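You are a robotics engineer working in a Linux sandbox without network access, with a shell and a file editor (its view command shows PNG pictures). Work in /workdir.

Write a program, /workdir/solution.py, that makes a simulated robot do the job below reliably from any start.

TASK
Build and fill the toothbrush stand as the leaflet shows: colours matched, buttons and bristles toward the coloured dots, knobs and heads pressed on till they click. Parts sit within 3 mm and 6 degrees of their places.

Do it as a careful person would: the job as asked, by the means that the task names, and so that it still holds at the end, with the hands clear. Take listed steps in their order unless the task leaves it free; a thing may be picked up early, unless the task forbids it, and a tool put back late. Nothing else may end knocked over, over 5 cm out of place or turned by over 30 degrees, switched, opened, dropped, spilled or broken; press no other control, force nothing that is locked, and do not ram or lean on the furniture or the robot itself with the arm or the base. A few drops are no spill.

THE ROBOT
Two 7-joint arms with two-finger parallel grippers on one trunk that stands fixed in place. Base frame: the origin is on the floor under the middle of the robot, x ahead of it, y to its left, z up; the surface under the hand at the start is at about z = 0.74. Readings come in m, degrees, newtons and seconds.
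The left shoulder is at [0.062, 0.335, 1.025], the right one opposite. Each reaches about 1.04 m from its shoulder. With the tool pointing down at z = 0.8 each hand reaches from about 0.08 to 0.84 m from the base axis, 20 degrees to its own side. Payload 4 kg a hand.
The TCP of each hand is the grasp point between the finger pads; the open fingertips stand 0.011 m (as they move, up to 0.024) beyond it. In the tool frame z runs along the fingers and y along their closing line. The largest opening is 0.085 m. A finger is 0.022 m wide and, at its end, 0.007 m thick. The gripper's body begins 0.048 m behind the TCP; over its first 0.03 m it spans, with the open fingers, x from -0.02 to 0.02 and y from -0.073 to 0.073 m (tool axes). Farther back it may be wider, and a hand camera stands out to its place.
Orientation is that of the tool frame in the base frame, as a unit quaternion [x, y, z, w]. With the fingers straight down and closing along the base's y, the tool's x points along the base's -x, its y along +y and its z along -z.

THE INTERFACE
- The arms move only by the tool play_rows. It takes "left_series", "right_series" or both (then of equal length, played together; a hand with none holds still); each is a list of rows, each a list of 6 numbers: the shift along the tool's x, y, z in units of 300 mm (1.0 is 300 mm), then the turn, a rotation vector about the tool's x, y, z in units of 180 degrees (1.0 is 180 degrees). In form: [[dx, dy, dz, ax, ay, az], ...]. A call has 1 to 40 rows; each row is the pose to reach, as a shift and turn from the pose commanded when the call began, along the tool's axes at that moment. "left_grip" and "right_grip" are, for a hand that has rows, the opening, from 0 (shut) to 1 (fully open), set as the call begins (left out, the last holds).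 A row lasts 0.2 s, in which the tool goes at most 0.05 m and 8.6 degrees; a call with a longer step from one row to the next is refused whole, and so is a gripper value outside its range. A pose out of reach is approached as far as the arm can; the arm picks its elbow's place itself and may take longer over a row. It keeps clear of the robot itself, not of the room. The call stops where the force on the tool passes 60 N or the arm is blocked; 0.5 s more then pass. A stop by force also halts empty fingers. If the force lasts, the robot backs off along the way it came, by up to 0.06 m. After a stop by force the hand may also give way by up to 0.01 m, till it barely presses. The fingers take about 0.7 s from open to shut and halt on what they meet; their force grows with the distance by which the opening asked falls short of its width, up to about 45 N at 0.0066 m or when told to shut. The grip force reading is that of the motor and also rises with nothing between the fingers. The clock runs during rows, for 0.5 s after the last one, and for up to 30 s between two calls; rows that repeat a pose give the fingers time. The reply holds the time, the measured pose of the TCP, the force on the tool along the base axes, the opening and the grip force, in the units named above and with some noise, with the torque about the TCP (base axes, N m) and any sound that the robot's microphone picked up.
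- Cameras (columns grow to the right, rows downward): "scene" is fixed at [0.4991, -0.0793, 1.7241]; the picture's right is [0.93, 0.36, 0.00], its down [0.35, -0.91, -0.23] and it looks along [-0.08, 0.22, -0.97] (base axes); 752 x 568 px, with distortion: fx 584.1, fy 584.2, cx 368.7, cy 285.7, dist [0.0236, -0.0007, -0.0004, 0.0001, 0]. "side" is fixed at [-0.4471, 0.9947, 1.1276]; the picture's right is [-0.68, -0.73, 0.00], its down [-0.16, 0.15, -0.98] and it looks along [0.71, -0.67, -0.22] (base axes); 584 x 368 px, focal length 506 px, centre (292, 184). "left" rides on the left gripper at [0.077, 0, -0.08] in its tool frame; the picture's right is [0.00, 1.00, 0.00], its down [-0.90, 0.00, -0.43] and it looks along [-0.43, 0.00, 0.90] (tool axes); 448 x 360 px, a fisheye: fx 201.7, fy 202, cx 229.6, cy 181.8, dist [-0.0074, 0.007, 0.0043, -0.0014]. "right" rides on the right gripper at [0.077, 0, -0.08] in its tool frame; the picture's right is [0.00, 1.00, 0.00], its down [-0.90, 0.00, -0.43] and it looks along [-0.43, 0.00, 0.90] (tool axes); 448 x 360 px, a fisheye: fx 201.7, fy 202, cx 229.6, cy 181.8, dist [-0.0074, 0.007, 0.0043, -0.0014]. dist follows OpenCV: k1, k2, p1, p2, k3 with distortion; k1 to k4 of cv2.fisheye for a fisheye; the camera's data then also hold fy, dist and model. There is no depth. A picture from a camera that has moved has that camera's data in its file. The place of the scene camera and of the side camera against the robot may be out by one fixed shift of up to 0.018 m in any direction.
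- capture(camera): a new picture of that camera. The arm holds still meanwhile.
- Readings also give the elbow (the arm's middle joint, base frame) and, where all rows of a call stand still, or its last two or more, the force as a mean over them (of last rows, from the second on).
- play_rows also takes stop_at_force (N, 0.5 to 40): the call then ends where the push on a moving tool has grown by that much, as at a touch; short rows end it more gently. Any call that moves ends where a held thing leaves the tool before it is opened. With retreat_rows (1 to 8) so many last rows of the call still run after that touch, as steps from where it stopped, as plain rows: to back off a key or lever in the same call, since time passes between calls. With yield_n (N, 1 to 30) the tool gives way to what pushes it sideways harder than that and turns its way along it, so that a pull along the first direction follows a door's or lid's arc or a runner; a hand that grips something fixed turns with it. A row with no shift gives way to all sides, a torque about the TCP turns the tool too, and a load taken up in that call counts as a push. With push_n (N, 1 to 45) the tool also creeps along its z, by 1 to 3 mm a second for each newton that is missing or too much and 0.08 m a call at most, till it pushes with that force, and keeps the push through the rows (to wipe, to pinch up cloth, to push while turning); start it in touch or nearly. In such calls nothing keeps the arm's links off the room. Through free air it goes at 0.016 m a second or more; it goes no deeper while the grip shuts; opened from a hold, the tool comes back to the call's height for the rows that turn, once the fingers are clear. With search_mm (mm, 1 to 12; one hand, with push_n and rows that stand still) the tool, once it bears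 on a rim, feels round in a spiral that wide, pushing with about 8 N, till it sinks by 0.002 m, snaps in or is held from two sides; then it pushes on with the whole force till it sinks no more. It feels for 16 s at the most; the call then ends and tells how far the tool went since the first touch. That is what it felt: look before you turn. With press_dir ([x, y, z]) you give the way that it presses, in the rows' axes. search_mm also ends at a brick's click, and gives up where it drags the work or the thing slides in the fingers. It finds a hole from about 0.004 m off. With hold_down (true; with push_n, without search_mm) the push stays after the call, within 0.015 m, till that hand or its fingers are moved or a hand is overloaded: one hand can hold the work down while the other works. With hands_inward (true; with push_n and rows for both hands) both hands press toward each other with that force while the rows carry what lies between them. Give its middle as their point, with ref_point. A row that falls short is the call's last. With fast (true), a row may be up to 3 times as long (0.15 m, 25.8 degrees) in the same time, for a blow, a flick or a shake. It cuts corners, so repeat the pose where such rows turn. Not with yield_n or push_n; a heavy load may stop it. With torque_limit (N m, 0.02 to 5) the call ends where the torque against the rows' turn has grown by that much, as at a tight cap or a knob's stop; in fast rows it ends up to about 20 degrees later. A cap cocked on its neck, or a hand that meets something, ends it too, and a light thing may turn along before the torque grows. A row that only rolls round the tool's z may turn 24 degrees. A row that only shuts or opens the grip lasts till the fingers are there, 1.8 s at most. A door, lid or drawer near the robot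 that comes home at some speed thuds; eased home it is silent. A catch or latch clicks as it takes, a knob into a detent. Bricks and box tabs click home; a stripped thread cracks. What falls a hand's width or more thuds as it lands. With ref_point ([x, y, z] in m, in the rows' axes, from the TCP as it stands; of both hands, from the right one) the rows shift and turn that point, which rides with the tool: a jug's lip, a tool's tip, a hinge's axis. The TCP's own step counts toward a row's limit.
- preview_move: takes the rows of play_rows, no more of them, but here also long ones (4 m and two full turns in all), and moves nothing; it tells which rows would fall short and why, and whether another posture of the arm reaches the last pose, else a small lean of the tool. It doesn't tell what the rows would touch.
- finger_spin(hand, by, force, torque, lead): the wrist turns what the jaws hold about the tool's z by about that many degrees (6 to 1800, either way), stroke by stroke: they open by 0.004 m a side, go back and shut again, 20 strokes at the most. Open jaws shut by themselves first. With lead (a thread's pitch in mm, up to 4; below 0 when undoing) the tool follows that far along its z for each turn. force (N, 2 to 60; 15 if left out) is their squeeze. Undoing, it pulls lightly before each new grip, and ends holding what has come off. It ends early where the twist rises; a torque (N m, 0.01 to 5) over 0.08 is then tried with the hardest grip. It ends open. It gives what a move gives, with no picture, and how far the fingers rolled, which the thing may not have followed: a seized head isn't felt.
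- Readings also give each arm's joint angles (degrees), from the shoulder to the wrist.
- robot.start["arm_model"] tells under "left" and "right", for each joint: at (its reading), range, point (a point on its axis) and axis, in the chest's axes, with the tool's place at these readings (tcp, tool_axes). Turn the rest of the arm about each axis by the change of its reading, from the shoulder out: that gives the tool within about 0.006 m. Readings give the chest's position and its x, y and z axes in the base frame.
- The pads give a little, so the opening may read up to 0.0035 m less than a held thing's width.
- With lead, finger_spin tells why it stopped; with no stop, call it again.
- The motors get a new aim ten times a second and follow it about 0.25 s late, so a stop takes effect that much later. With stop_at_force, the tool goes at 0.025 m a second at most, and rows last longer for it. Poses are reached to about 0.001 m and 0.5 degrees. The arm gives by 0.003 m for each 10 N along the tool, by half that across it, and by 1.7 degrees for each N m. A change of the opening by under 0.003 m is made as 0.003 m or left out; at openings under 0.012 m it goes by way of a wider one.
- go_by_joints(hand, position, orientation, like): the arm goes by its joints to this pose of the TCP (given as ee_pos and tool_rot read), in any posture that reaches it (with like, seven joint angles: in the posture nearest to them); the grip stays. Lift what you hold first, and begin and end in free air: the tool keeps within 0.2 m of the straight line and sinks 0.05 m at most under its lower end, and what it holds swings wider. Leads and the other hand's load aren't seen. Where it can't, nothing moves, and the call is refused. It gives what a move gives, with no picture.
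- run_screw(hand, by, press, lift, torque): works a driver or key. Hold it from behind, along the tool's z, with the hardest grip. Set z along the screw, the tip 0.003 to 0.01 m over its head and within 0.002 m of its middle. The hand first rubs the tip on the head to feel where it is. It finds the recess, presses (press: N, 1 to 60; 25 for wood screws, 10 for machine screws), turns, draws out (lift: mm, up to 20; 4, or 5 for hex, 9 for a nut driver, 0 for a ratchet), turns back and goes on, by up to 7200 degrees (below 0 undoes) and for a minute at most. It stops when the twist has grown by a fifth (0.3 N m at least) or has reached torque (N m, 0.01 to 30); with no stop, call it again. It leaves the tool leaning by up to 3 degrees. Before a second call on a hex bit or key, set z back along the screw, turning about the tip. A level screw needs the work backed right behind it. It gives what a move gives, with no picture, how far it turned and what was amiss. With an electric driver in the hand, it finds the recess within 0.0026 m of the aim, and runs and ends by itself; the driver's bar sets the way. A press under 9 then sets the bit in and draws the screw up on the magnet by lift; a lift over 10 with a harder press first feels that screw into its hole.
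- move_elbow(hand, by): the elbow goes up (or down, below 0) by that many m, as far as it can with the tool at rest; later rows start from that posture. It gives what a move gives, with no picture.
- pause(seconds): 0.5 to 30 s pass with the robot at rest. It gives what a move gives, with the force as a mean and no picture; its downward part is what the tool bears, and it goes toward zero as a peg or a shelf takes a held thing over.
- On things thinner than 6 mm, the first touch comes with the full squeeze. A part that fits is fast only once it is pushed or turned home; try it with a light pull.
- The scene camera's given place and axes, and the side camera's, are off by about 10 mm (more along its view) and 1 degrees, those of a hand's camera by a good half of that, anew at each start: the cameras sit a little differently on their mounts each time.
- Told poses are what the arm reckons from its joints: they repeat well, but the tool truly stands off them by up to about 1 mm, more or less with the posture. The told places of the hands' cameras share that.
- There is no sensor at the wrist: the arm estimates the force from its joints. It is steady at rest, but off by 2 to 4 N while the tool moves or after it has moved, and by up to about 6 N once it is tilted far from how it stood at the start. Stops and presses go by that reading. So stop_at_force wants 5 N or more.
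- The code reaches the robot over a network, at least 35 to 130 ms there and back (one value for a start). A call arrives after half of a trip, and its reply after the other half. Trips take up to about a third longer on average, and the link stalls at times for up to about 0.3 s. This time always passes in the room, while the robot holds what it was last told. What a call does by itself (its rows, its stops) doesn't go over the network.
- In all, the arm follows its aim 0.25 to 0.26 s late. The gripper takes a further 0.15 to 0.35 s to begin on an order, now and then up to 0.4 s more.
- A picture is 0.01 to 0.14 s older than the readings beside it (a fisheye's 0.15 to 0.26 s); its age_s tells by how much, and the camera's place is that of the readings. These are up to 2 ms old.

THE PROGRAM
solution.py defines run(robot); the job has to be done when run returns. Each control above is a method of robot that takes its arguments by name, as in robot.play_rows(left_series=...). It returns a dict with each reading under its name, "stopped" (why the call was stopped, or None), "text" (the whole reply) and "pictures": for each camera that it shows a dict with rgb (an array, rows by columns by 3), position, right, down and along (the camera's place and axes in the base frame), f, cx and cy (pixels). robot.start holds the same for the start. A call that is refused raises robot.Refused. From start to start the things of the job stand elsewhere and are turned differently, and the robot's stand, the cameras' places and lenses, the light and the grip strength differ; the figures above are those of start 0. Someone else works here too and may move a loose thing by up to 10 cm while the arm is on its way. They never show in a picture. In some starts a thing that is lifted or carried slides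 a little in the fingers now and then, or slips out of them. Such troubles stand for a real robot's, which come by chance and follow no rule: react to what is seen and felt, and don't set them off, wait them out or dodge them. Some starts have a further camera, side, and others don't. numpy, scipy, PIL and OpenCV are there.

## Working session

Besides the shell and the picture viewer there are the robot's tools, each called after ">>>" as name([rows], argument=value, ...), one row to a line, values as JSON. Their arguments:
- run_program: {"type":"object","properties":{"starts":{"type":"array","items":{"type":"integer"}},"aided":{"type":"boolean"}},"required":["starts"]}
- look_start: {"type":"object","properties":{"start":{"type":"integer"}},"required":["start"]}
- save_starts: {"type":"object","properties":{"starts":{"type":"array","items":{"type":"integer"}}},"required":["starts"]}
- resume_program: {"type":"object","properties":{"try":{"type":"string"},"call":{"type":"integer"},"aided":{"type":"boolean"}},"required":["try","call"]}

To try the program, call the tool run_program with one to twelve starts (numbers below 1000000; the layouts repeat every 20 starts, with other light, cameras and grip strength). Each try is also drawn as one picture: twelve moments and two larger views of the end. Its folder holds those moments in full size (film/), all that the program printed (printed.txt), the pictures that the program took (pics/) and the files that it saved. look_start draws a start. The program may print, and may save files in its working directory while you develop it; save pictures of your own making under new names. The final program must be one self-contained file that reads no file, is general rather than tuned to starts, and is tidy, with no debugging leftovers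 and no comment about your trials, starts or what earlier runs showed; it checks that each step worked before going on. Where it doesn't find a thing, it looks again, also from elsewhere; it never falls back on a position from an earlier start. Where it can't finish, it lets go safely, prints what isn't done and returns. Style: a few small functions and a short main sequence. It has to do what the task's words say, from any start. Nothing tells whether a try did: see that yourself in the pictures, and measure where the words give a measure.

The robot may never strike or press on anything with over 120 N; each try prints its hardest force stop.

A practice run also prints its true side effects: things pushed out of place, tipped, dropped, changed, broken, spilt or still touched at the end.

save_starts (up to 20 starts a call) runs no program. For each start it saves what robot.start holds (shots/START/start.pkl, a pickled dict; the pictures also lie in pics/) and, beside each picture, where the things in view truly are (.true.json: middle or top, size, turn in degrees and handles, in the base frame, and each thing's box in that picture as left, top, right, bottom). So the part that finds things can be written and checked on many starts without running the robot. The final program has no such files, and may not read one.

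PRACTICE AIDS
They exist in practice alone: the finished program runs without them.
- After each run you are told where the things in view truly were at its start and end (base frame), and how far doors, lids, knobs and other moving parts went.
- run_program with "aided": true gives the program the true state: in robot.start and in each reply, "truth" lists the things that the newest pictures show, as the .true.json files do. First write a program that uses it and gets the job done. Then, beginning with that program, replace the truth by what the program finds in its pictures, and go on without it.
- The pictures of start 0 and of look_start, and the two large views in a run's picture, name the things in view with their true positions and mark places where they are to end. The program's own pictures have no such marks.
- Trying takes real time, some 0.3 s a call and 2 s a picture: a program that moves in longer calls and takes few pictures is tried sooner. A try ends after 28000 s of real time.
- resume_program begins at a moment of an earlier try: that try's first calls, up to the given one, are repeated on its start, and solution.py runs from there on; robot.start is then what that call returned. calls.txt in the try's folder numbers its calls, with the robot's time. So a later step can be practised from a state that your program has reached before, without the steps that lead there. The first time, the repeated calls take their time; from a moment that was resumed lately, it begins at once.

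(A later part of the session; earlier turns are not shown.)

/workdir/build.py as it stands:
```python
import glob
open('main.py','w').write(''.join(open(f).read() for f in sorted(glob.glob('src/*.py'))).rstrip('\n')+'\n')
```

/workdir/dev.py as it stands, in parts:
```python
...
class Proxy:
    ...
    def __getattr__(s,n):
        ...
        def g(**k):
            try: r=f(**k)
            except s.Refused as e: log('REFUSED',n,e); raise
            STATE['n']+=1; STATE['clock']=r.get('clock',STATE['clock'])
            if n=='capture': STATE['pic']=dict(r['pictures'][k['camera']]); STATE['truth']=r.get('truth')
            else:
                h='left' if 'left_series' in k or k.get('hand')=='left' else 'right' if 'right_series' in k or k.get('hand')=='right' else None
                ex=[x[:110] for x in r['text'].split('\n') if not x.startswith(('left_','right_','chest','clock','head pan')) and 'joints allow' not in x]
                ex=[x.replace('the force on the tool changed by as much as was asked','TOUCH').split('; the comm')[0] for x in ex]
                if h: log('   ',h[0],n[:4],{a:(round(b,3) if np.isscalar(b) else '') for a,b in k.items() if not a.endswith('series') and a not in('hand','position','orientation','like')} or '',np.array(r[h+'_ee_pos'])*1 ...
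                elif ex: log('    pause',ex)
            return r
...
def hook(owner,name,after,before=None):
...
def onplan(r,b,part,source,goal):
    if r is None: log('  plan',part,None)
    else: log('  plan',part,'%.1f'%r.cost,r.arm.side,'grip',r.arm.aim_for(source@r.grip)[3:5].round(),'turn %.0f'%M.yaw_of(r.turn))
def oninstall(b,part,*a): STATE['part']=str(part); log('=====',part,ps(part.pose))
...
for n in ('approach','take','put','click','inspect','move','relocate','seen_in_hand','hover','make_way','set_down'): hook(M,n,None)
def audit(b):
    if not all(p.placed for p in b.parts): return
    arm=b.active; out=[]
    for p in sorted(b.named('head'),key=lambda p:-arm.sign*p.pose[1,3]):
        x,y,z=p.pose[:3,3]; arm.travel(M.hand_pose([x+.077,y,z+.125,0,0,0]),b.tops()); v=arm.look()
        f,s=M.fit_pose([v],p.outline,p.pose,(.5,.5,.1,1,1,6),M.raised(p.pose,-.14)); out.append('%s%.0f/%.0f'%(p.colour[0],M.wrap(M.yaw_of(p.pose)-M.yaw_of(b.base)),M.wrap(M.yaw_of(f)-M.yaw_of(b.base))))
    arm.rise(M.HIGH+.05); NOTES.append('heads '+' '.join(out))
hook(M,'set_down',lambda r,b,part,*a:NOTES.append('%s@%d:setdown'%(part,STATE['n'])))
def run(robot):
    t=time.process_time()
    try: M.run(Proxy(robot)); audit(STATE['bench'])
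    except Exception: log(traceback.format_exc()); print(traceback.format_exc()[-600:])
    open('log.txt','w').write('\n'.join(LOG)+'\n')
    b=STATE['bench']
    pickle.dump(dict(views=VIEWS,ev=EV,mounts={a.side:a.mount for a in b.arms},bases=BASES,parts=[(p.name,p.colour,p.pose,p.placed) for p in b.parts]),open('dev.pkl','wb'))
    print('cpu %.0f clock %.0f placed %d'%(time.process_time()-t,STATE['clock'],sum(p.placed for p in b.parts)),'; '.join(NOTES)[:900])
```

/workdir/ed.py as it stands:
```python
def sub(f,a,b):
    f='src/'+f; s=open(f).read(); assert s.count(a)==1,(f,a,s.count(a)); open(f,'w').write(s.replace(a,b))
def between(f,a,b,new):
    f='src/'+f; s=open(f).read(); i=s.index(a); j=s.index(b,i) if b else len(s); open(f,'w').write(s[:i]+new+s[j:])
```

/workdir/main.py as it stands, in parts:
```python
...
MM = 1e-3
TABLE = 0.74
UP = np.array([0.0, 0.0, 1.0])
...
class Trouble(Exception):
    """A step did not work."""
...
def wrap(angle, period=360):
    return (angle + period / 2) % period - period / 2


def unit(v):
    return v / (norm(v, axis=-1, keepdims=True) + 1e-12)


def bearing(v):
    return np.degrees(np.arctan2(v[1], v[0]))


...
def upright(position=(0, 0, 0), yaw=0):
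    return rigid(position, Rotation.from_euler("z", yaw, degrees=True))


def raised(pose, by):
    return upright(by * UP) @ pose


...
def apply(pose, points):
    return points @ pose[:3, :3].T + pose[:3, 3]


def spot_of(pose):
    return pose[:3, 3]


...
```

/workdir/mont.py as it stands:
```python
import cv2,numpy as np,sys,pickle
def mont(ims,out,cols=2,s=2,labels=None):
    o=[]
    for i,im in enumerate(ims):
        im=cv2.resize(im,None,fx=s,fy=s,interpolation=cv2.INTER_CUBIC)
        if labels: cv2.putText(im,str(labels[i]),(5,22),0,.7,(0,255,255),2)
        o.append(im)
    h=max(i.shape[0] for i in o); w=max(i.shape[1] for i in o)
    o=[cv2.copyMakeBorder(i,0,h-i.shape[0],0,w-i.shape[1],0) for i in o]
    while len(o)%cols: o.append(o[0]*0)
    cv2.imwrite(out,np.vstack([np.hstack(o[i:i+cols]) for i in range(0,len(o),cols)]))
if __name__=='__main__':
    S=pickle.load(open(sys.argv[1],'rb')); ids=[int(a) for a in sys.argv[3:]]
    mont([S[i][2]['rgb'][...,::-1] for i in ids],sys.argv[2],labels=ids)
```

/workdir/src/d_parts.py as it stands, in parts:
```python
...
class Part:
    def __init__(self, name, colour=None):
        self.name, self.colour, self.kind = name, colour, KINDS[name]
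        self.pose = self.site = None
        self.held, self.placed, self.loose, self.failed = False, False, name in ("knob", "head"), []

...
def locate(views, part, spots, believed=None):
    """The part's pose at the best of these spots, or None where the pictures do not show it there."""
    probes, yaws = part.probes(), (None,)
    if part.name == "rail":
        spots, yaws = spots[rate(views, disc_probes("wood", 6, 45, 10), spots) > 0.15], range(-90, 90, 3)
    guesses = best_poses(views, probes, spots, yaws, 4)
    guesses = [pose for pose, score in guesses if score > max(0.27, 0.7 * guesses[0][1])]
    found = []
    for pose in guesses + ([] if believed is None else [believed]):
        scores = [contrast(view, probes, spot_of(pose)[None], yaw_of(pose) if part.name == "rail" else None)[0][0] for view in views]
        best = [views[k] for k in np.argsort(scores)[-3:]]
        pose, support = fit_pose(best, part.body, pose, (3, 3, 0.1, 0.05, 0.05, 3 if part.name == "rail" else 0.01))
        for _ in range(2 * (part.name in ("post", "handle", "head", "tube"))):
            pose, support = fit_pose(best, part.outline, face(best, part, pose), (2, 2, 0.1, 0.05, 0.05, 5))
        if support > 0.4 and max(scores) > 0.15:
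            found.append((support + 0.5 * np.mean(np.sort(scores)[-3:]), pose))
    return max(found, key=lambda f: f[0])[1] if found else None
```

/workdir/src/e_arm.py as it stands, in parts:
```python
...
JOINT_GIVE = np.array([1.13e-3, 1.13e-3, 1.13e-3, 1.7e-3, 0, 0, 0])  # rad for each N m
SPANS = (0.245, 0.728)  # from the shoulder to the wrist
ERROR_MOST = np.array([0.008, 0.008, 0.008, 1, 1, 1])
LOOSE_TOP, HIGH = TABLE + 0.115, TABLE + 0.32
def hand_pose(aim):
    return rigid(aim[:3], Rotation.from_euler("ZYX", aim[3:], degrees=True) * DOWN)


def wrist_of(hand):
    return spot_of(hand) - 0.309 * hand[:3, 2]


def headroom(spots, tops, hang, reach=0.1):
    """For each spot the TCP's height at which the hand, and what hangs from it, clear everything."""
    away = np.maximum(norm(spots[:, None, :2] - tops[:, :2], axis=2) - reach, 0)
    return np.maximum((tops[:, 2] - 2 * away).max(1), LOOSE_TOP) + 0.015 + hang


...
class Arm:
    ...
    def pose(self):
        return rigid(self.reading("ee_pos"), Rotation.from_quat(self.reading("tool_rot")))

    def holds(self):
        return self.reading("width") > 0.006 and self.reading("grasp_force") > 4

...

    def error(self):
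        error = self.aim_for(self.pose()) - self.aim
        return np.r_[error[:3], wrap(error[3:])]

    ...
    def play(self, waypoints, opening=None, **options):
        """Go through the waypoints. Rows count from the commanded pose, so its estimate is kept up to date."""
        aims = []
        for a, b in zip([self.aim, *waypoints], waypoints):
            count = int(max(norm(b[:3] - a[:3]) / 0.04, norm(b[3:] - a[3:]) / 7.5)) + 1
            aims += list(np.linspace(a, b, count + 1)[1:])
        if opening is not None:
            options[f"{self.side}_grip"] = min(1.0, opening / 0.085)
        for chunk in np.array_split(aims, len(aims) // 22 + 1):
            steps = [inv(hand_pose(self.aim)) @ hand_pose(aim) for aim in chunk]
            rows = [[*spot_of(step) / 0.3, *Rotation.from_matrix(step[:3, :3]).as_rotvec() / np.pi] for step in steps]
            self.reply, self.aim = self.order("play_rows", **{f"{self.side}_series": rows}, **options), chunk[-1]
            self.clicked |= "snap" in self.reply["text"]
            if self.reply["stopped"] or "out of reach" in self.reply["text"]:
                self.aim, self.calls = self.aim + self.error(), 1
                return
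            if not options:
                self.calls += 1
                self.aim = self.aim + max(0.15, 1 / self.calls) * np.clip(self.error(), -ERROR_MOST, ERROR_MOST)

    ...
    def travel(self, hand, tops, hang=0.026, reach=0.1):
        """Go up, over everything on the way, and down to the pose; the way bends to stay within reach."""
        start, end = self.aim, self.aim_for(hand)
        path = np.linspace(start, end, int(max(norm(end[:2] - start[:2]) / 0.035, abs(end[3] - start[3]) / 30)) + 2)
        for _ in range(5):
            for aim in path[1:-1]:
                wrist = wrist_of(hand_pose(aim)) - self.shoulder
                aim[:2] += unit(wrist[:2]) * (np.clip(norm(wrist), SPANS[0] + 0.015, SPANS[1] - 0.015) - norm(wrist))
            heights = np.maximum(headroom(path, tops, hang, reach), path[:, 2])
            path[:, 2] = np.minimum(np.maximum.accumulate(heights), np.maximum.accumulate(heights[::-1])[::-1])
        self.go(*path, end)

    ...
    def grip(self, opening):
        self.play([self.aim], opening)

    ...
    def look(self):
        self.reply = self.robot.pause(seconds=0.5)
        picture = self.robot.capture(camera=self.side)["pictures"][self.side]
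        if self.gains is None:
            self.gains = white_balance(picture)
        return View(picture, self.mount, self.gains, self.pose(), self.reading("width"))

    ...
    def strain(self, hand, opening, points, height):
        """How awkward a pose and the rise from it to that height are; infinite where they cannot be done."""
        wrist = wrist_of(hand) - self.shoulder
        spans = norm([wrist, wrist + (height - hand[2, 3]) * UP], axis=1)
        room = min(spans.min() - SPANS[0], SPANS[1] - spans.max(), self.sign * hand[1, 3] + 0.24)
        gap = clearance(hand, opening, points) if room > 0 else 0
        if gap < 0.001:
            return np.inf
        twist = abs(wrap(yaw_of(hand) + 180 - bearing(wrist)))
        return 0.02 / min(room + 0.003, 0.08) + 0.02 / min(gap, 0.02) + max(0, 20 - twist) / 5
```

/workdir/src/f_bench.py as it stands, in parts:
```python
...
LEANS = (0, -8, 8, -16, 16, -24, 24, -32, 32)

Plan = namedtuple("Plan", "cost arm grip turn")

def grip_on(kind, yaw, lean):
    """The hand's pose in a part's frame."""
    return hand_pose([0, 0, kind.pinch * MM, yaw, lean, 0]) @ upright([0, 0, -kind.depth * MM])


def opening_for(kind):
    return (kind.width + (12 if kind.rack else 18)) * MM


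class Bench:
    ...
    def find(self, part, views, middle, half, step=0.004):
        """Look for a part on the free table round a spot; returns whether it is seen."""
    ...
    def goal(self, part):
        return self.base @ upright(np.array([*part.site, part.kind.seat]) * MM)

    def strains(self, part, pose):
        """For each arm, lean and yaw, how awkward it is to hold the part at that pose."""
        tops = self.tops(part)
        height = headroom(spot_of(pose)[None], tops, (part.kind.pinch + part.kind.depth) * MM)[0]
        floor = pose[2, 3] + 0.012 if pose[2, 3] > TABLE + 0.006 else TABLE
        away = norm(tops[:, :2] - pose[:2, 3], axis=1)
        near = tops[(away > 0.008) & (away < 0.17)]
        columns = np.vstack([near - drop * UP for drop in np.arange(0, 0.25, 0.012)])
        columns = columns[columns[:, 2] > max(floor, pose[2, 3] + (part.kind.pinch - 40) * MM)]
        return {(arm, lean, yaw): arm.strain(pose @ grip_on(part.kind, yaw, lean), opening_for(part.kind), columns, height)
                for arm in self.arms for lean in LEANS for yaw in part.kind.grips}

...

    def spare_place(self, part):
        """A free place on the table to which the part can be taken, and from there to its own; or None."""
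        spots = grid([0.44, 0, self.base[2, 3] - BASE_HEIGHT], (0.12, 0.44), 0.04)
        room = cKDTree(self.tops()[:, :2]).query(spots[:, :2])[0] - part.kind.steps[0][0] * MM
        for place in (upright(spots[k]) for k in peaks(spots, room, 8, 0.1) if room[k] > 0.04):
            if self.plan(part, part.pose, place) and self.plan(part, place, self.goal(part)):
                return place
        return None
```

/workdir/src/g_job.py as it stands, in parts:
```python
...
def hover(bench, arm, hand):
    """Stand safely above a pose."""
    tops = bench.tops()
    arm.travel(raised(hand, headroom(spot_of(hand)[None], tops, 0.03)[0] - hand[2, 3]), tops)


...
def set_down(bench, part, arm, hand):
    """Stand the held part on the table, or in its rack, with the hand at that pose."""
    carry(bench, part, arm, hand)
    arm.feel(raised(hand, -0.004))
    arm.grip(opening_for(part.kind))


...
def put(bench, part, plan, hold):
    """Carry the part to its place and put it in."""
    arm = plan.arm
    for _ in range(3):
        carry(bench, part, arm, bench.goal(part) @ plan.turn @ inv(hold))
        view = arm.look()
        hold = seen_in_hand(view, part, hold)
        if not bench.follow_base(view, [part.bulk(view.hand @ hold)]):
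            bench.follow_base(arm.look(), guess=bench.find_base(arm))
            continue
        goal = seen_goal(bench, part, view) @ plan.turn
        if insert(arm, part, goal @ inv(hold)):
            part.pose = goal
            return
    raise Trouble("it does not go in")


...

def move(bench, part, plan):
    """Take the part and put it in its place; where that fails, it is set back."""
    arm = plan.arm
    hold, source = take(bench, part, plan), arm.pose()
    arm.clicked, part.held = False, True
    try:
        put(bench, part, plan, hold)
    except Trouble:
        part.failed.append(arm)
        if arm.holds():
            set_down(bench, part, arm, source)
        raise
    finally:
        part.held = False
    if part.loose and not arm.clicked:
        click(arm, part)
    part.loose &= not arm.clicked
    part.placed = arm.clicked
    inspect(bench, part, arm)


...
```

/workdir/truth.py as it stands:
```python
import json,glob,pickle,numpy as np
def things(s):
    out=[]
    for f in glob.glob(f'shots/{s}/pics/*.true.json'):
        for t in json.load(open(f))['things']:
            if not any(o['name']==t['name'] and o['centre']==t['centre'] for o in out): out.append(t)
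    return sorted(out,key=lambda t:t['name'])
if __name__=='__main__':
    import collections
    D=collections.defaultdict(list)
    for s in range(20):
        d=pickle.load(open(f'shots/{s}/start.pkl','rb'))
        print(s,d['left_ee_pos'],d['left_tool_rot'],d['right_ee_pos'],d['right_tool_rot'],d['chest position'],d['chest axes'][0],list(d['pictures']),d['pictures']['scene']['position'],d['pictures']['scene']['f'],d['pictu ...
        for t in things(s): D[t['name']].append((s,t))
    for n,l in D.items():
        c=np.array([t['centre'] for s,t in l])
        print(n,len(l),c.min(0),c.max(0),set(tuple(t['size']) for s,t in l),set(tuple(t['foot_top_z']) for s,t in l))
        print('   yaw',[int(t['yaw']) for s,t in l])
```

```bash
cd /workdir && ./lg 022_start19 160 197 | cut -c1-150 | grep -v "^[0-9 ]* gap" | tail -32;  ./lg 022_start17 186 215 | cut -c1-150 | grep -v "^[0-9 ]* gap" 
```

```text
 162 238 fit seen_in_hand purple cup.outline [38] sup 1.00 d [-1. -0.2 0.2] [ 0. 0.1 -0. ] -> [453.3 74.3 800.7] -75.0
 162 238 fit seen_in_hand purple cup.outline [38] sup 0.99 d [-1.2 -0.2 0.5] [ 0. 0. -0.] -> [453.2 74.6 800.4] -75.0
 162 238 inhand [-1. -0.2 0.2] [ 0. 0.1 -0. ]
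 162 238 fit follow_base marks.<lambda> [38] sup 0.93 d [ 0.2 -0.2 -0. ] [ 0. 0. -0.] -> [417.6 150.7 759.1] -0.1
 164 241 l play {'stop_at_force': 7} [454.5 69.2 786. ] F [ 0.4 -0.6 -1.2] w38.0 g43 q347 [-2. 93. 32.] ['stopped in row 9 (left hand): TOUCH']
 165 243 l play {'left_grip': 0.659} [454.3 70.5 786. ] F [ 0. -0.9 -0.9] w55.6 g0 q347 [-2. 93. 33.] 
 168 245 view 39 left
 168 245 fit follow_base marks.<lambda> [39] sup 0.99 d [ 0.7 -0.3 -0.1] [-0. -0. -0.] -> [418.3 150.4 759. ] -0.1
 168 245 fit inspect purple cup.outline [39] sup 0.94 d [0.5 1.2 0. ] [-0. 0. -0.] -> [454.7 72.4 749.1] -75.1
 168 245 ===== post [ 405.4 -120.4 745.1][-0.9 -0. -0. ]
 168 245 plan post 2.5 left grip [269. -0.] turn 0
 171 253 l play {'left_grip': 0.4} [ 405.8 -120.5 899.8] F [-1.3 1.7 -2.1] w33.7 g0 q347 [ 35. 73. -124.] 
 173 254 view 40 left
 173 254 plan post 2.5 left grip [270. 0.] turn 0
 175 259 l play {'stop_at_force': 7} [ 405.2 -119.4 820.6] F [-1.4 0.2 -1.4] w33.7 g0 q347 [ 32. 78. -122.] 
 177 260 view 41 left
 177 260 fit take post.outline [41] sup 0.92 d [ 0.2 -0.3 -0. ] [-0. -0. 0.4] -> [ 405.3 -119.9 745.1] 0.2
 178 262 l play {'left_grip': 0.0} [ 405.2 -119.5 820.8] F [-1.4 0.3 -1.3] w22.0 g42 q347 [ 32. 78. -122.] 
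 181 265 view 42 left
 181 265 fit seen_in_hand post.outline [42] sup 0.56 d [ 0.4 0.1 -0.1] [ 0. 0.5 -0. ] -> [454. 23.5 800.8] 0.2
 181 265 fit seen_in_hand post.outline [42] sup 0.78 d [0. 0.8 0.3] [ 0.4 0.8 -0. ] -> [454.2 23.6 800.5] 0.3
 181 265 inhand [0. 0.8 0.3] [ 0.4 0.8 -0. ]
 181 265 fit follow_base marks.<lambda> [42] sup 0.93 d [-0.9 0.4 0. ] [ 0. 0. -0.1] -> [417.4 150.8 759. ] -0.2
 181 265 fit seen_goal marks.<lambda> [42] sup 0.71 d [ 0. -0.9 -0. ] [-0. 0. 0.] -> [453. 21.8 749. ] -0.2
 183 268 l play {'stop_at_force': 7} [452.3 22.3 836.6] F [ 0.4 1. -1.3] w22.0 g43 q347 [ 34. 94. -104.] ['stopped in row 5 (left hand): TOUCH']
 185 270 l play {'stop_at_force': 7} [452.5 22. 836.6] F [ 1.1 0.6 -1.4] w22.0 g42 q347 [ 34. 95. -104.] ['stopped in row 4 (left hand): TOUCH']
 187 272 l play {'stop_at_force': 7} [450.7 22. 836.5] F [ 0.4 -0.7 -1.2] w22.0 g42 q347 [ 33. 95. -103.] ['stopped in row 4 (left hand): TOUCH']
 189 275 l play {'stop_at_force': 7} [452.3 21.5 836.6] F [-0.2 -0.1 -1.2] w22.0 g43 q347 [ 34. 94. -104.] ['stopped in row 5 (left hand): TOUCH']
 191 277 l play {'stop_at_force': 7} [454.2 21.9 836.7] F [-0.5 0.3 1.1] w22.0 g43 q347 [ 34. 94. -104.] ['stopped in row 5 (left hand): TOUCH']
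 193 279 l play {'stop_at_force': 7} [452.9 23.7 835.3] F [ 0.8 2. -0.2] w22.0 g43 q347 [ 33. 94. -104.] ['stopped in row 5 (left hand): TOUCH']
 195 281 l play {'stop_at_force': 7} [451.5 22.3 836.4] F [ 1.4 1.3 -0.4] w22.0 g43 q347 [ 33. 95. -103.] ['stopped in row 4 (left hand): TOUCH']
 197 284 l play {'stop_at_force': 7} [452.5 23.4 835. ] F [ 0.1 0.9 -1. ] w22.0 g43 q347 [ 33. 95. -104.] ['stopped in row 5 (left hand): TOUCH']
 187 283 view 43 right
 187 283 plan post 2.5 right grip [-90. -0.] turn 0
 189 288 r play {'stop_at_force': 7} [ 504.5 -319.4 821.2] F [-0.5 -0.6 1.2] w34.4 g0 q347 [ -0. 105. 89.] 
 191 290 view 44 right
 191 290 fit take post.outline [44] sup 0.85 d [ 0. -0.1 -0. ] [ 0. -0. -0.] -> [ 504.5 -320.5 744.8] 0.3
 192 291 r play {'right_grip': 0.0} [ 504.6 -319.4 821.6] F [-0.3 -0.7 1.4] w22.0 g50 q347 [ -0. 105. 89.] 
 195 295 view 45 right
 195 295 fit seen_in_hand post.outline [45] sup 0.76 d [ 0.1 -0.4 0.1] [-0. 0.1 0. ] -> [ 552. -176.9 801.5] -0.0
 195 295 fit seen_in_hand post.outline [45] sup 0.75 d [-0.2 -0.5 0.5] [-0.1 0.3 0. ] -> [ 552. -176.9 801.2] -0.0
 195 295 inhand [ 0.1 -0.4 0.1] [-0. 0.1 0. ]
 195 295 fit follow_base marks.<lambda> [45] sup 0.93 d [ 0.3 0.5 -0. ] [ 0. 0. -0.1] -> [517.1 -49.8 758.8] -0.2
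 195 295 fit seen_goal marks.<lambda> [45] sup 1.00 d [ 1.1 -0.2 -0. ] [ 0. 0. -0.] -> [ 553.8 -178.2 749. ] -0.2
 197 298 r play {'stop_at_force': 7} [ 553.9 -176.2 835.6] F [ 0.3 -0.4 1.2] w22.0 g51 q347 [-1. 89. 73.] ['stopped in row 6 (right hand): TOUCH']
 199 300 r play {'stop_at_force': 7} [ 553.9 -177.2 835.2] F [-0.2 0.6 0.4] w22.0 g51 q347 [-1. 89. 73.] ['stopped in row 5 (right hand): TOUCH']
 201 303 r play {'stop_at_force': 7} [ 554. -176.6 835.2] F [-0.4 0.6 -0.1] w22.0 g52 q347 [-1. 88. 72.] ['stopped in row 5 (right hand): TOUCH']
 203 305 r play {'stop_at_force': 7} [ 553.9 -178.9 837.4] F [ 0.1 1. -0.2] w22.0 g51 q347 [-1. 89. 72.] ['stopped in row 4 (right hand): TOUCH']
 205 308 r play {'stop_at_force': 7} [ 554.5 -177.2 835.7] F [-0.6 0.4 0.2] w22.0 g51 q347 [-1. 88. 72.] ['stopped in row 5 (right hand): TOUCH']
 207 310 r play {'stop_at_force': 7} [ 555.2 -177.5 836. ] F [-1.8 0.6 0.6] w22.0 g51 q347 [-1. 88. 72.] ['stopped in row 5 (right hand): TOUCH']
 209 312 r play {'stop_at_force': 7} [ 553.9 -175.5 835.7] F [-0.5 -0.1 -0.3] w22.0 g51 q347 [-1. 89. 72.] ['stopped in row 5 (right hand): TOUCH']
 211 315 r play {'stop_at_force': 7} [ 553.7 -176.5 825.7] F [0. 0.9 1.6] w22.0 g50 q347 [-1. 89. 72.] ['stopped in row 8 (right hand): TOUCH']
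 212 317 r play {'right_grip': 0.4} [ 553.6 -176.5 825.7] F [-0.2 0.7 1.4] w33.6 g0 q347 [-1. 89. 72.] 
 215 319 view 46 right
 215 319 fit follow_base marks.<lambda> [46] sup 0.94 d [-0.3 -0.2 -0.1] [0. 0. 0.1] -> [516.8 -50. 758.8] -0.1
 215 319 fit inspect post.outline [46] sup 0.74 d [-0.9 -0. 0. ] [ 0. -0. 1.3] -> [ 552.9 -178.2 749. ] 1.1
 215 319 ===== post [ 504.2 -258.6 744.9][ 1. -0. -0.]
 215 319 plan post 2.9 right grip [-179. 0.] turn 0
```

```bash
cd /workdir && ./lg 022_start11 111 143 all | grep "fit locate" | cut -c1-170; python off.py 022_start11 27r 31r
```

```text
 111 171 fit locate red cup.body [26] sup 0.00 d [ 0.1 -0. 0. ] [ 0. 0. -0.] -> [466.7 369.1 741.6] -0.0
 111 171 fit locate red cup.body [26] sup 0.00 d [ 0.1 -0. 0. ] [ 0. 0. -0.] -> [466.7 369.1 741.6] -0.0
 143 212 fit locate red cup.body [33, 32, 31] sup 0.43 d [-3.2 -5. -0. ] [ 0. -0. 0.] -> [556.5 230.5 741.8] 0.0
 143 212 fit locate red cup.body [33, 31, 32] sup 0.35 d [-5.1 0.8 0. ] [ 0. -0. -0.] -> [562.6 236.4 741.8] -0.0
```

View /workdir/v/a.png

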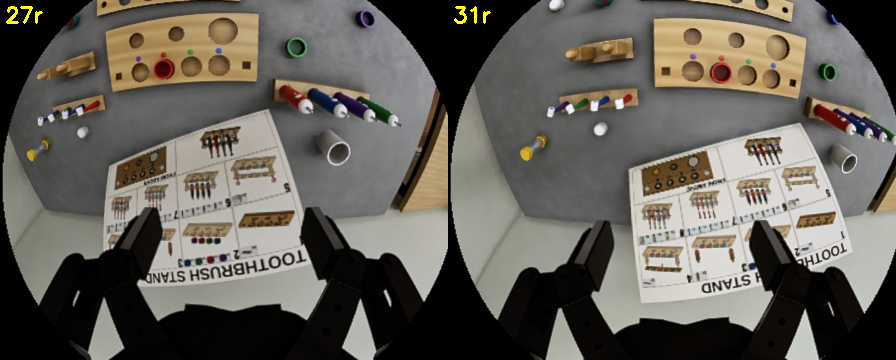

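```bash
cd /workdir && cat > t40.py <<'E'
import re,glob,collections,numpy as np
# best support of each locate call group (same call no., same part)
S=collections.defaultdict(list)
for f in sorted(glob.glob('runs/02[012]_*/log.txt')):
    g=collections.OrderedDict()
    for l in open(f):
        m=re.match(r'\s*(\d+)\s+\d+\s+fit (locate|take|inspect) (.*?)\.(body|outline) (\[.*?\]) sup ([\d.]+)',l)
        if m: g.setdefault((int(m[1]),m[2],m[3],m[4]),[]).append((float(m[6]),m[5].count(',')))
    for (n,fn,p,o),v in g.items():
        k=p.split()[-1]
        if fn=='locate' and o=='body' and k in('post','handle','head','tube'): continue
        S[(fn+('W' if v[0][1] else ''),k)].append((max(v)[0],f[5:-8],n))
for k in sorted(S):
    v=sorted(S[k]); print(k,len(v),'med %.2f'%np.median([x[0] for x in v]),[x for x in v[:4]])
E
python t40.py | cut -c1-200
```

```text
('inspect', 'beaker') 11 med 0.95 [(0.92, '021_start10', 527), (0.93, '020_start8', 497), (0.93, '022_start18', 568), (0.94, '020_start5', 501)]
('inspect', 'cup') 68 med 0.94 [(0.85, '020_start8', 108), (0.86, '022_start15', 129), (0.86, '022_start18', 112), (0.87, '021_start12', 129)]
('inspect', 'handle') 57 med 0.80 [(0.67, '021_start13', 374), (0.68, '020_start7', 346), (0.72, '020_start7', 328), (0.72, '020_start8', 302)]
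('inspect', 'head') 57 med 0.84 [(0.19, '021_start11', 494), (0.53, '020_start8', 417), (0.63, '020_start7', 523), (0.66, '020_start7', 477)]
('inspect', 'knob') 32 med 0.92 [(0.65, '020_start1', 268), (0.7, '020_start4', 278), (0.76, '020_start1', 247), (0.77, '022_start19', 286)]
('inspect', 'post') 34 med 0.81 [(0.63, '020_start7', 205), (0.68, '022_start15', 190), (0.72, '022_start15', 208), (0.74, '022_start17', 215)]
('inspect', 'rail') 17 med 0.82 [(0.69, '022_start18', 286), (0.78, '022_start13', 233), (0.79, '020_start6', 229), (0.79, '020_start7', 241)]
('inspect', 'timer') 11 med 0.88 [(0.84, '022_start16', 550), (0.85, '022_start13', 538), (0.87, '020_start5', 542), (0.87, '020_start7', 595)]
('inspect', 'tube') 10 med 0.93 [(0.82, '022_start18', 608), (0.88, '021_start12', 558), (0.88, '022_start16', 572), (0.9, '021_start14', 637)]
('locate', 'beaker') 21 med 0.98 [(0.86, '022_start18', 552), (0.95, '020_start1', 469), (0.95, '020_start5', 487), (0.96, '020_start8', 485)]
('locate', 'cup') 77 med 0.98 [(0.0, '022_start11', 111), (0.89, '020_start4', 113), (0.91, '022_start15', 94), (0.93, '020_start7', 150)]
('locate', 'handle') 98 med 0.88 [(0.76, '020_start4', 317), (0.78, '020_start4', 292), (0.78, '020_start4', 399), (0.79, '020_start4', 391)]
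('locate', 'head') 88 med 0.93 [(0.38, '021_start11', 501), (0.4, '021_start13', 507), (0.41, '021_start13', 530), (0.43, '021_start13', 547)]
('locate', 'knob') 37 med 0.94 [(0.8, '021_start13', 276), (0.89, '022_start15', 232), (0.89, '022_start15', 272), (0.9, '020_start5', 222)]
('locate', 'post') 34 med 0.80 [(0.69, '020_start4', 188), (0.69, '022_start16', 196), (0.7, '021_start14', 172), (0.71, '022_start18', 187)]
('locate', 'rail') 17 med 0.98 [(0.85, '021_start14', 302), (0.88, '021_start12', 219), (0.89, '020_start7', 228), (0.89, '022_start19', 237)]
('locate', 'timer') 12 med 0.92 [(0.86, '022_start18', 574), (0.87, '020_start8', 503), (0.88, '020_start7', 581), (0.88, '022_start16', 536)]
('locate', 'tube') 13 med 0.88 [(0.66, '020_start7', 602), (0.75, '022_start13', 450), (0.79, '020_start7', 622), (0.83, '022_start16', 556)]
('locateW', 'beaker') 18 med 0.84 [(0.68, '022_start18', 88), (0.7, '020_start4', 88), (0.75, '022_start13', 88), (0.76, '022_start19', 88)]
('locateW', 'cup') 73 med 0.77 [(0.43, '022_start11', 143), (0.68, '020_start7', 88), (0.69, '020_start1', 88), (0.69, '022_start19', 88)]
('locateW', 'handle') 72 med 0.90 [(0.76, '020_start8', 88), (0.78, '022_start13', 88), (0.82, '020_start4', 88), (0.82, '022_start16', 88)]
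('locateW', 'head') 74 med 0.95 [(0.53, '021_start11', 531), (0.53, '021_start13', 521), (0.87, '022_start18', 88), (0.88, '021_start11', 88)]
('locateW', 'knob') 18 med 0.91 [(0.82, '020_start7', 88), (0.83, '020_start1', 88), (0.84, '022_start19', 88), (0.87, '021_start12', 88)]
('locateW', 'post') 21 med 0.81 [(0.38, '022_start18', 232), (0.39, '022_start18', 216), (0.71, '022_start18', 88), (0.78, '020_start1', 88)]
('locateW', 'rail') 18 med 0.99 [(0.84, '021_start13', 88), (0.84, '022_start18', 88), (0.86, '022_start11', 88), (0.91, '020_start4', 88)]
('locateW', 'timer') 19 med 0.84 [(0.7, '020_start6', 88), (0.77, '022_start16', 88), (0.78, '021_start13', 88), (0.8, '020_start4', 88)]
('locateW', 'tube') 19 med 0.91 [(0.67, '020_start7', 88), (0.69, '020_start7', 617), (0.8, '022_start11', 88), (0.83, '022_start17', 88)]
('take', 'beaker') 14 med 0.91 [(0.79, '022_start11', 154), (0.84, '022_start18', 556), (0.85, '022_start11', 186), (0.85, '022_start19', 519)]
('take', 'cup') 48 med 0.96 [(0.07, '022_start18', 121), (0.08, '022_start17', 138), (0.48, '022_start18', 101), (0.72, '022_start13', 100)]
('take', 'handle') 42 med 0.92 [(0.58, '022_start13', 315), (0.78, '022_start18', 376), (0.87, '022_start16', 304), (0.88, '021_start11', 351)]
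('take', 'head') 37 med 0.80 [(0.29, '021_start13', 538), (0.32, '021_start13', 564), (0.54, '021_start13', 600), (0.66, '022_start16', 472)]
('take', 'knob') 25 med 0.85 [(0.08, '022_start15', 277), (0.12, '022_start15', 257), (0.12, '022_start15', 267), (0.15, '022_start15', 237)]
('take', 'post') 22 med 0.81 [(0.59, '022_start16', 181), (0.65, '022_start13', 198), (0.69, '022_start18', 191), (0.7, '022_start15', 179)]
('take', 'rail') 11 med 0.86 [(0.79, '022_start19', 242), (0.84, '021_start12', 224), (0.84, '022_start18', 276), (0.85, '022_start16', 219)]
('take', 'timer') 7 med 0.70 [(0.52, '022_start19', 541), (0.61, '021_start12', 527), (0.64, '021_start14', 607), (0.7, '021_start10', 538)]
('take', 'tube') 9 med 0.71 [(0.58, '021_start10', 560), (0.59, '022_start13', 454), (0.61, '022_start13', 548), (0.69, '021_start13', 470)]
```

```bash
cd /workdir && cat ed.py && python - <<'E'
from ed import *
sub('d_parts.py',"if support > 0.4 and max(scores) > 0.15:","if support > 0.55 and max(scores) > 0.15:")
sub('e_arm.py',"SPANS = (0.245, 0.728)  # from the shoulder to the wrist\n","UPPER_ARM, FOREARM, WRIST_BEND = 0.421, 0.315, 115\nSPANS = (0.245, 0.728)  # from the shoulder to the wrist\n")
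sub('e_arm.py','''    def error(self):''','''    def leeway(self, hand):
        """About how far the hand can go from this pose toward the shoulder, and how far away from it."""
        wrist = wrist_of(hand) - self.shoulder
        span = norm(wrist)
        slope = np.arcsin(wrist[2] / span) - np.arccos(np.clip((span ** 2 + FOREARM ** 2 - UPPER_ARM ** 2) / (2 * span * FOREARM), -1, 1))
        bend = np.degrees(np.arccos((np.cos(slope) * unit(wrist * [1, 1, 0]) + np.sin(slope) * UP) @ hand[:3, 2]))
        return span - SPANS[0], min(SPANS[1] - span, 0.003 * (WRIST_BEND - bend))

    def error(self):''')
sub('e_arm.py','''                wrist = wrist_of(hand_pose(aim)) - self.shoulder
                aim[:2] += unit(wrist[:2]) * (np.clip(norm(wrist), SPANS[0] + 0.015, SPANS[1] - 0.015) - norm(wrist))
''','''                outward, inward = np.maximum(0.015 - np.array(self.leeway(hand_pose(aim))), 0)
                aim[:2] += unit((wrist_of(hand_pose(aim)) - self.shoulder)[:2]) * (outward - inward)
''')
sub('e_arm.py','''        wrist = wrist_of(hand) - self.shoulder
        spans = norm([wrist, wrist + (height - hand[2, 3]) * UP], axis=1)
        room = min(spans.min() - SPANS[0], SPANS[1] - spans.max(), self.sign * hand[1, 3] + 0.24)
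''','''        room = min(*self.leeway(hand), *self.leeway(raised(hand, height - hand[2, 3])), self.sign * hand[1, 3] + 0.24)
''')
sub('e_arm.py',"bearing(wrist)))","bearing(wrist_of(hand) - self.shoulder)))")
E
python - <<'E'
from off import *
class R: start={'left_ee_pos':[.5,.3,1],'left_tool_rot':[0,1,0,0],'right_ee_pos':[.5,-.3,1],'right_tool_rot':[0,1,0,0]}
a=Arm(R,'left')
def bend(h): 
    main.SPANS=(0,9); return 115-a.leeway(h)[1]/.003
print(bend(hand_pose([.556,.4141,.9975,0,0,0])),'81.9')
print(bend(hand_pose([.38,.4,1.1,70,0,0])),'83.5')
for y in (120,140,160,180,200): print(y,bend(hand_pose([.5756,.2083,1.0428,y,-24,0])))
E
```

```text
def sub(f,a,b):
    f='src/'+f; s=open(f).read(); assert s.count(a)==1,(f,a,s.count(a)); open(f,'w').write(s.replace(a,b))
def between(f,a,b,new):
    f='src/'+f; s=open(f).read(); i=s.index(a); j=s.index(b,i) if b else len(s); open(f,'w').write(s[:i]+new+s[j:])
73.67551704878622 81.9
83.30157401375162 83.5
120 110.9064985026417
140 119.67847766429973
160 124.73983597764476
180 123.66009730132009
200 117.08832539498398
```

```bash
cd /workdir && grep -c "left the tool" runs/*/log.txt | grep -v ":0"; grep -h "left the tool" runs/0[12]*/log.txt | cut -c1-200 | head; grep -h "thud" runs/*/log.txt | cut -c1-250 | head -5; grep -ho "\['[^]]*\]" runs/02*/log.txt | sed 's/[0-9.]\+/N/g' | sort | uniq -c | sort -rn | head -20 | cut -c1-220
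```

```text
runs/022_start11/log.txt:2
 104  155     l play  [500.6 -19.9 906.3] F [-0.6  0.6 -0.5] w0.0 g28 q347 [-49.  81. 119.] ['heard: thud', 'stopped in row 16 (left hand): the held thing left the tool']
 104  155 TROUBLE in put the left hand did not arrive: stopped in row 16 (left hand): the held thing left the tool; the commanded pose is now the measured one
 503  754     r play {'right_grip': 0.524} [ 506.8 -298.8  862.2] F [2.  1.1 1.8] w45.1 g0 q347 [-19. 101.  84.] ['head pan, tilt: [4.6, 61.0]', 'heard: thud']
 104  155     l play  [500.6 -19.9 906.3] F [-0.6  0.6 -0.5] w0.0 g28 q347 [-49.  81. 119.] ['heard: thud', 'stopped in row 16 (left hand): the held thing left the tool']
    485 ['head pan, tilt: [N, N]
    247 ['stopped in row N (right hand): TOUCH']
    150 ['stopped in row N (left hand): TOUCH']
     80 ['heard: snap']
      8 ['stops so far: N']
      6 ['right hand out of reach, approached as far as the arm can: row N (row N: joint N at its end (N is at the shoul']
      6 ['left hand out of reach, approached as far as the arm can: row N (row N: joint N at its end (N is at the should']
      4 ['right hand out of reach, approached as far as the arm can: row N (row N: joint N, N at its end (N is at the sh']
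      1 ['stops so far: N', 'stopped in row N (left hand): the arm was blocked (hand on something outside)']
      1 ['stopped']
      1 ['right hand out of reach, approached as far as the arm can: row N (row N: joint N, N at its end (N is at the ']
      1 ['heard: thud', 'stopped in row N (left hand): the held thing left the tool']
      1 ['bench']
```

```bash
cd /workdir && python - <<'E'
from ed import *
sub('e_arm.py','''                self.aim, self.calls = self.aim + self.error(), 1
                return
''','''                self.aim, self.calls = self.aim + self.error(), 1
                if "left the tool" in self.reply["text"]:
                    raise Trouble("it slipped out of the fingers")
                return
''')
sub('d_parts.py',"self.held, self.placed, self.loose, self.failed = False, False, name in (\"knob\", \"head\"), []","self.held, self.placed, self.loose, self.tried = False, False, name in (\"knob\", \"head\"), []")
sub('f_bench.py','Plan = namedtuple("Plan", "cost arm grip turn")','SIGHT = np.linspace([0.077, 0, -0.08], [0.02, 0, -0.007], 10)  # from the camera toward the pads\n\nPlan = namedtuple("Plan", "arm yaw lean grip turn")')
between('f_bench.py','    def strains(self','    def spare_place','''    def strains(self, part, pose, watch):
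        """For each arm, yaw and lean, how awkward it is to hold the part at that pose and, if asked, to watch it there."""
        tops = self.tops(part)
        height = headroom(spot_of(pose)[None], tops, (part.kind.pinch + part.kind.depth) * MM)[0]
        floor = pose[2, 3] + 0.012 if pose[2, 3] > TABLE + 0.006 else TABLE
        away = norm(tops[:, :2] - pose[:2, 3], axis=1)
        near = tops[(away > 0.008) & (away < 0.17)]
        columns = np.vstack([near - drop * UP for drop in np.arange(0, 0.25, 0.012)])
        columns = columns[columns[:, 2] > max(floor, pose[2, 3] + (part.kind.pinch - 40) * MM)]
        hands = {(yaw, lean): pose @ grip_on(part.kind, yaw, lean) for yaw in part.kind.grips for lean in LEANS}
        screen = cKDTree(columns)
        return {(arm, *angles): arm.strain(hand, opening_for(part.kind), columns, height)
                + 2 * (watch and screen.query(apply(hand, SIGHT))[0].min() < 0.012)
                for arm in self.arms for angles, hand in hands.items()}

    def plan(self, part, source, goal):
        """The easiest way for one hand to take the part from one pose to another, or None; new ways come first."""
        kind, picks, puts = part.kind, self.strains(part, source, True), self.strains(part, goal, False)
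        plans = [(cost + puts[arm, end, lean] + abs(lean) / 25 + abs(wrap(end - yaw)) / 900 + 0.2 * (arm is not self.active)
                  + sum(1 / (1 + abs(wrap(yaw - old.yaw)) / 40 + abs(lean - old.lean) / 12) for old in part.tried if old.arm is arm),
                  arm, yaw, lean, end)
                 for (arm, yaw, lean), cost in picks.items() for end in kind.grips if (end - yaw) % kind.period == 0]
        cost, arm, yaw, lean, end = min(plans, key=lambda plan: plan[0])
        return Plan(arm, yaw, lean, grip_on(kind, yaw, lean), upright(yaw=end - yaw)) if cost < np.inf else None

''')
sub('g_job.py','''    arm = plan.arm
    hold, source = take''','''    arm = plan.arm
    part.tried.append(plan)
    hold, source = take''')
sub('g_job.py','''        part.failed.append(arm)
        if arm.holds():
            set_down(bench, part, arm, source)
        raise
''','''        if arm.holds():
            set_down(bench, part, arm, source)
        else:
            find_fallen(bench, part, arm)
        raise
''')
sub('g_job.py','''def move(bench''','''def find_fallen(bench, part, arm):
    """Look for a part that has left the hand: in its place, and on the table below."""
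    part.pose, part.held = bench.goal(part), False
    arm.grip(opening_for(part.kind))
    hover(bench, arm, hand_pose(arm.aim))
    if not bench.find(part, [arm.look()], arm.aim, 0.14):
        part.pose = None


def move(bench''')
s=open('dev.py').read()
s=s.replace("'%.1f'%r.cost,","").replace("; audit(STATE['bench'])","")
i=s.index('def audit'); j=s.index("hook(M,'set_down',lambda")
s=s[:i]+s[j:]
s=s.replace("'q347',np.array(r[h+'_joint angles'])[[2,3,6]]","'q3467',np.array(r[h+'_joint angles'])[[2,3,5,6]]")
open('dev.py','w').write(s)
E
python build.py; cat syn.py | head -60
```

```text
from t20 import *
import copy,os
def base0():
    if not os.path.exists('syn.pkl'):
        s,b=bench_for('019_start3'); b.survey()
        pickle.dump((b.base,b.leaflet,b.racks,[(p.pose,p.site) for p in b.parts]),open('syn.pkl','wb'))
    return pickle.load(open('syn.pkl','rb'))
def synth(s):
    B,L,K,P=base0(); r=R(); r.start=pickle.load(open(f'shots/{s}/start.pkl','rb')); b=Bench(r)
    d=np.r_[truebase(s)-truebase(3),0]; b.base=upright(d)@B; b.leaflet=[x+d for x in L]; b.racks=[x+d for x in K]; T=things(s); used=[]
    for p,(pose,site) in zip(b.parts,P):
        p.pose=upright(d)@pose; p.site=site
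        if p.kind.rack: continue
        nm={'tube':'toothpaste'}.get(p.name,p.name); tr=[x for x in T if x['name'].endswith(nm) and (p.colour is None or x['name'].startswith(p.colour)) and x not in used]
        x=max(tr,key=lambda x:x['centre'][1]); used.append(x); p.pose=upright([*x['centre'][:2],TABLE],x['yaw']+90 if p.kind.period>15 else 0)
    for a in b.arms: a.aim=a.home
    return b
def show(b,p,pl):
    a=pl.arm.aim_for(p.pose@pl.grip); e=pl.arm.aim_for(b.goal(p)@pl.turn@pl.grip)
    return '%s%s %.1f%s%.0f>%.0f/%.0f'%(str(p)[0],p.name[:3],pl.cost,pl.arm.side[0],a[3],e[3],a[4])
if __name__=='__main__':
    rng=np.random.default_rng(0); N=int(sys.argv[1])
    for s in map(int,sys.argv[2:]):
        b=synth(s); out=[]
        for p in b.parts:
            home=p.pose; bad=[]
            for k in range(N*(not p.kind.rack)*(p.name in('rail','beaker','timer','tube'))):
                while 1:
                    a=rng.uniform(0,6.3); p.pose=upright(rng.uniform(.05,.1)*np.array([np.cos(a),np.sin(a),0]))@home
                    if cKDTree(b.tops(p)[:,:2]).query(p.bulk()[:,:2])[0].min()>.012: break
                if not b.plan(p,p.pose,b.goal(p)): bad.append('(%.0f,%.0f)'%tuple(p.pose[:2,3]*1e3)+('ok' if b.spare_place(p) is not None else ''))
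            p.pose=home
            if bad: out.append(f'{p} moved NOPLAN '+''.join(bad))
            try:
                pl=b.plan(p,p.pose,b.goal(p))
                if pl is None: out.append(str(b.spare_place(p) is not None)); raise Trouble
                b.active=pl.arm
                if pl.cost>9: out.append(show(b,p,pl))
                p.pose=b.goal(p)@pl.turn
            except Trouble: out.append(f'{p} NOPLAN'); p.pose=b.goal(p)
        print(s,'base',b.base[:2,3]*1e3,', '.join(out),flush=True)
```

```bash
cd /workdir && sed -i "s/'%s%s %.1f%s%.0f>%.0f\/%.0f'%(str(p)\[0\],p.name\[:3\],pl.cost,/'%s%s %s%.0f>%.0f\/%.0f'%(str(p)[0],p.name[:3],/; s/if pl.cost>9:/if abs(pl.lean)>8:/" syn.py && time python syn.py 0 0 1 2 3 4 5 6 7 8 9 10 11 12 13 14 15 16 17 18 19 2>&1 | cut -c1-250
```

```text
0 base [418.01 149.49] bbea l150>15/-16, ttim l0>0/-16, ttub r-290>0/-16
1 base [468.01 -50.51] rcup l270>270/-32, kkno r-180>-180/-16, ghan l317>-20/-24, bbea l315>0/-16, ttim r-315>0/-16, ttub r-319>0/-16
2 base [418.01  49.49] rcup l195>195/-24, ghan l317>-20/-24, bbea l15>0/-16, ttim r-15>0/-16, ttub l9>0/-16
3 base [418.01  49.49] ghan l317>-20/-24, bbea l150>0/-16, ttim r-75>0/-16, ttub r-145>0/-16
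4 base [418.01  -0.51] rcup l195>195/-16, ghan l317>-20/-24, bbea l285>0/-24, ttim r-165>0/-16, ttub r-302>0/-16
5 base [418.01 -50.51] kkno r-180>-210/-16, ghan l317>-20/-24, bbea l285>0/-16, ttim r-255>0/-16, ttub r-330>0/-16
6 base [418.01  -0.51] ghan l317>-20/-24, bbea l270>0/-16, ttim r-135>0/-16
7 base [518.01  99.49] rcup l30>30/-16, bcup l315>285/-24, ghea r-160>-180/16, bhea l-15>0/-16, bbea l345>0/-16, ttim l285>0/-16, ttub r-231>0/-16
8 base [418.01  -0.51] rcup l180>195/-24, ghan l317>-20/-24, bbea r0>0/-16, ttim r-345>0/-16, ttub l-16>0/-16
9 base [468.01  -0.51] pcup l285>285/-16, kkno r-135>-135/24, ghan l317>-20/-24, bbea l345>0/-16, ttim r-225>0/-16, ttub r-19>0/-16
10 base [468.01  -0.51] ghan l317>-20/-24, bbea l240>0/-16, ttim r-360>0/-16, ttub r-309>0/-16
11 base [468.01  -0.51] ghan l317>-20/-24, bbea l330>0/-16, ttim r-345>0/-16
12 base [468.01  -0.51] gcup l180>105/16, ghan l317>-20/-24, rhea l4>0/-16, bbea l345>0/-16, ttim l0>0/-16, ttub r-177>0/-16
13 base [418.01  49.49] False, blue cup NOPLAN, pcup l225>270/-16, ghan l317>-20/-24, False, purple head NOPLAN, bbea l360>0/-16, ttim r-255>0/-16, ttub r-273>0/-16
14 base [468.01  -0.51] gcup l315>285/-16, ghan l317>-20/-24, bbea l315>0/-16, ttim r-165>0/-16, ttub r-79>0/-16
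15 base [518.01 -50.51] gcup l300>285/-32, ghan l317>-20/-24, phan l11>20/-24, bbea r0>0/-16, ttim r-345>0/-16, True, tube NOPLAN
16 base [418.01  -0.51] ghan l317>-20/-24, bbea l255>0/-16, ttim r-15>0/-16, ttub r-296>0/-16
17 base [518.01 -50.51] ghan l317>-20/-24, phan l11>20/-24, bbea l15>0/-16, ttim r-300>0/-16, ttub r-165>0/-16
18 base [418.01 149.49] pcup l195>270/-16, rrai l276>270/16, ttim r-60>0/-16, ttub r-97>0/-16
19 base [418.01 149.49] gcup l120>90/-16, ttim l270>0/-16, ttub l255>0/-16
real	0m38.111s
user	0m36.560s
sys	0m1.704s
```

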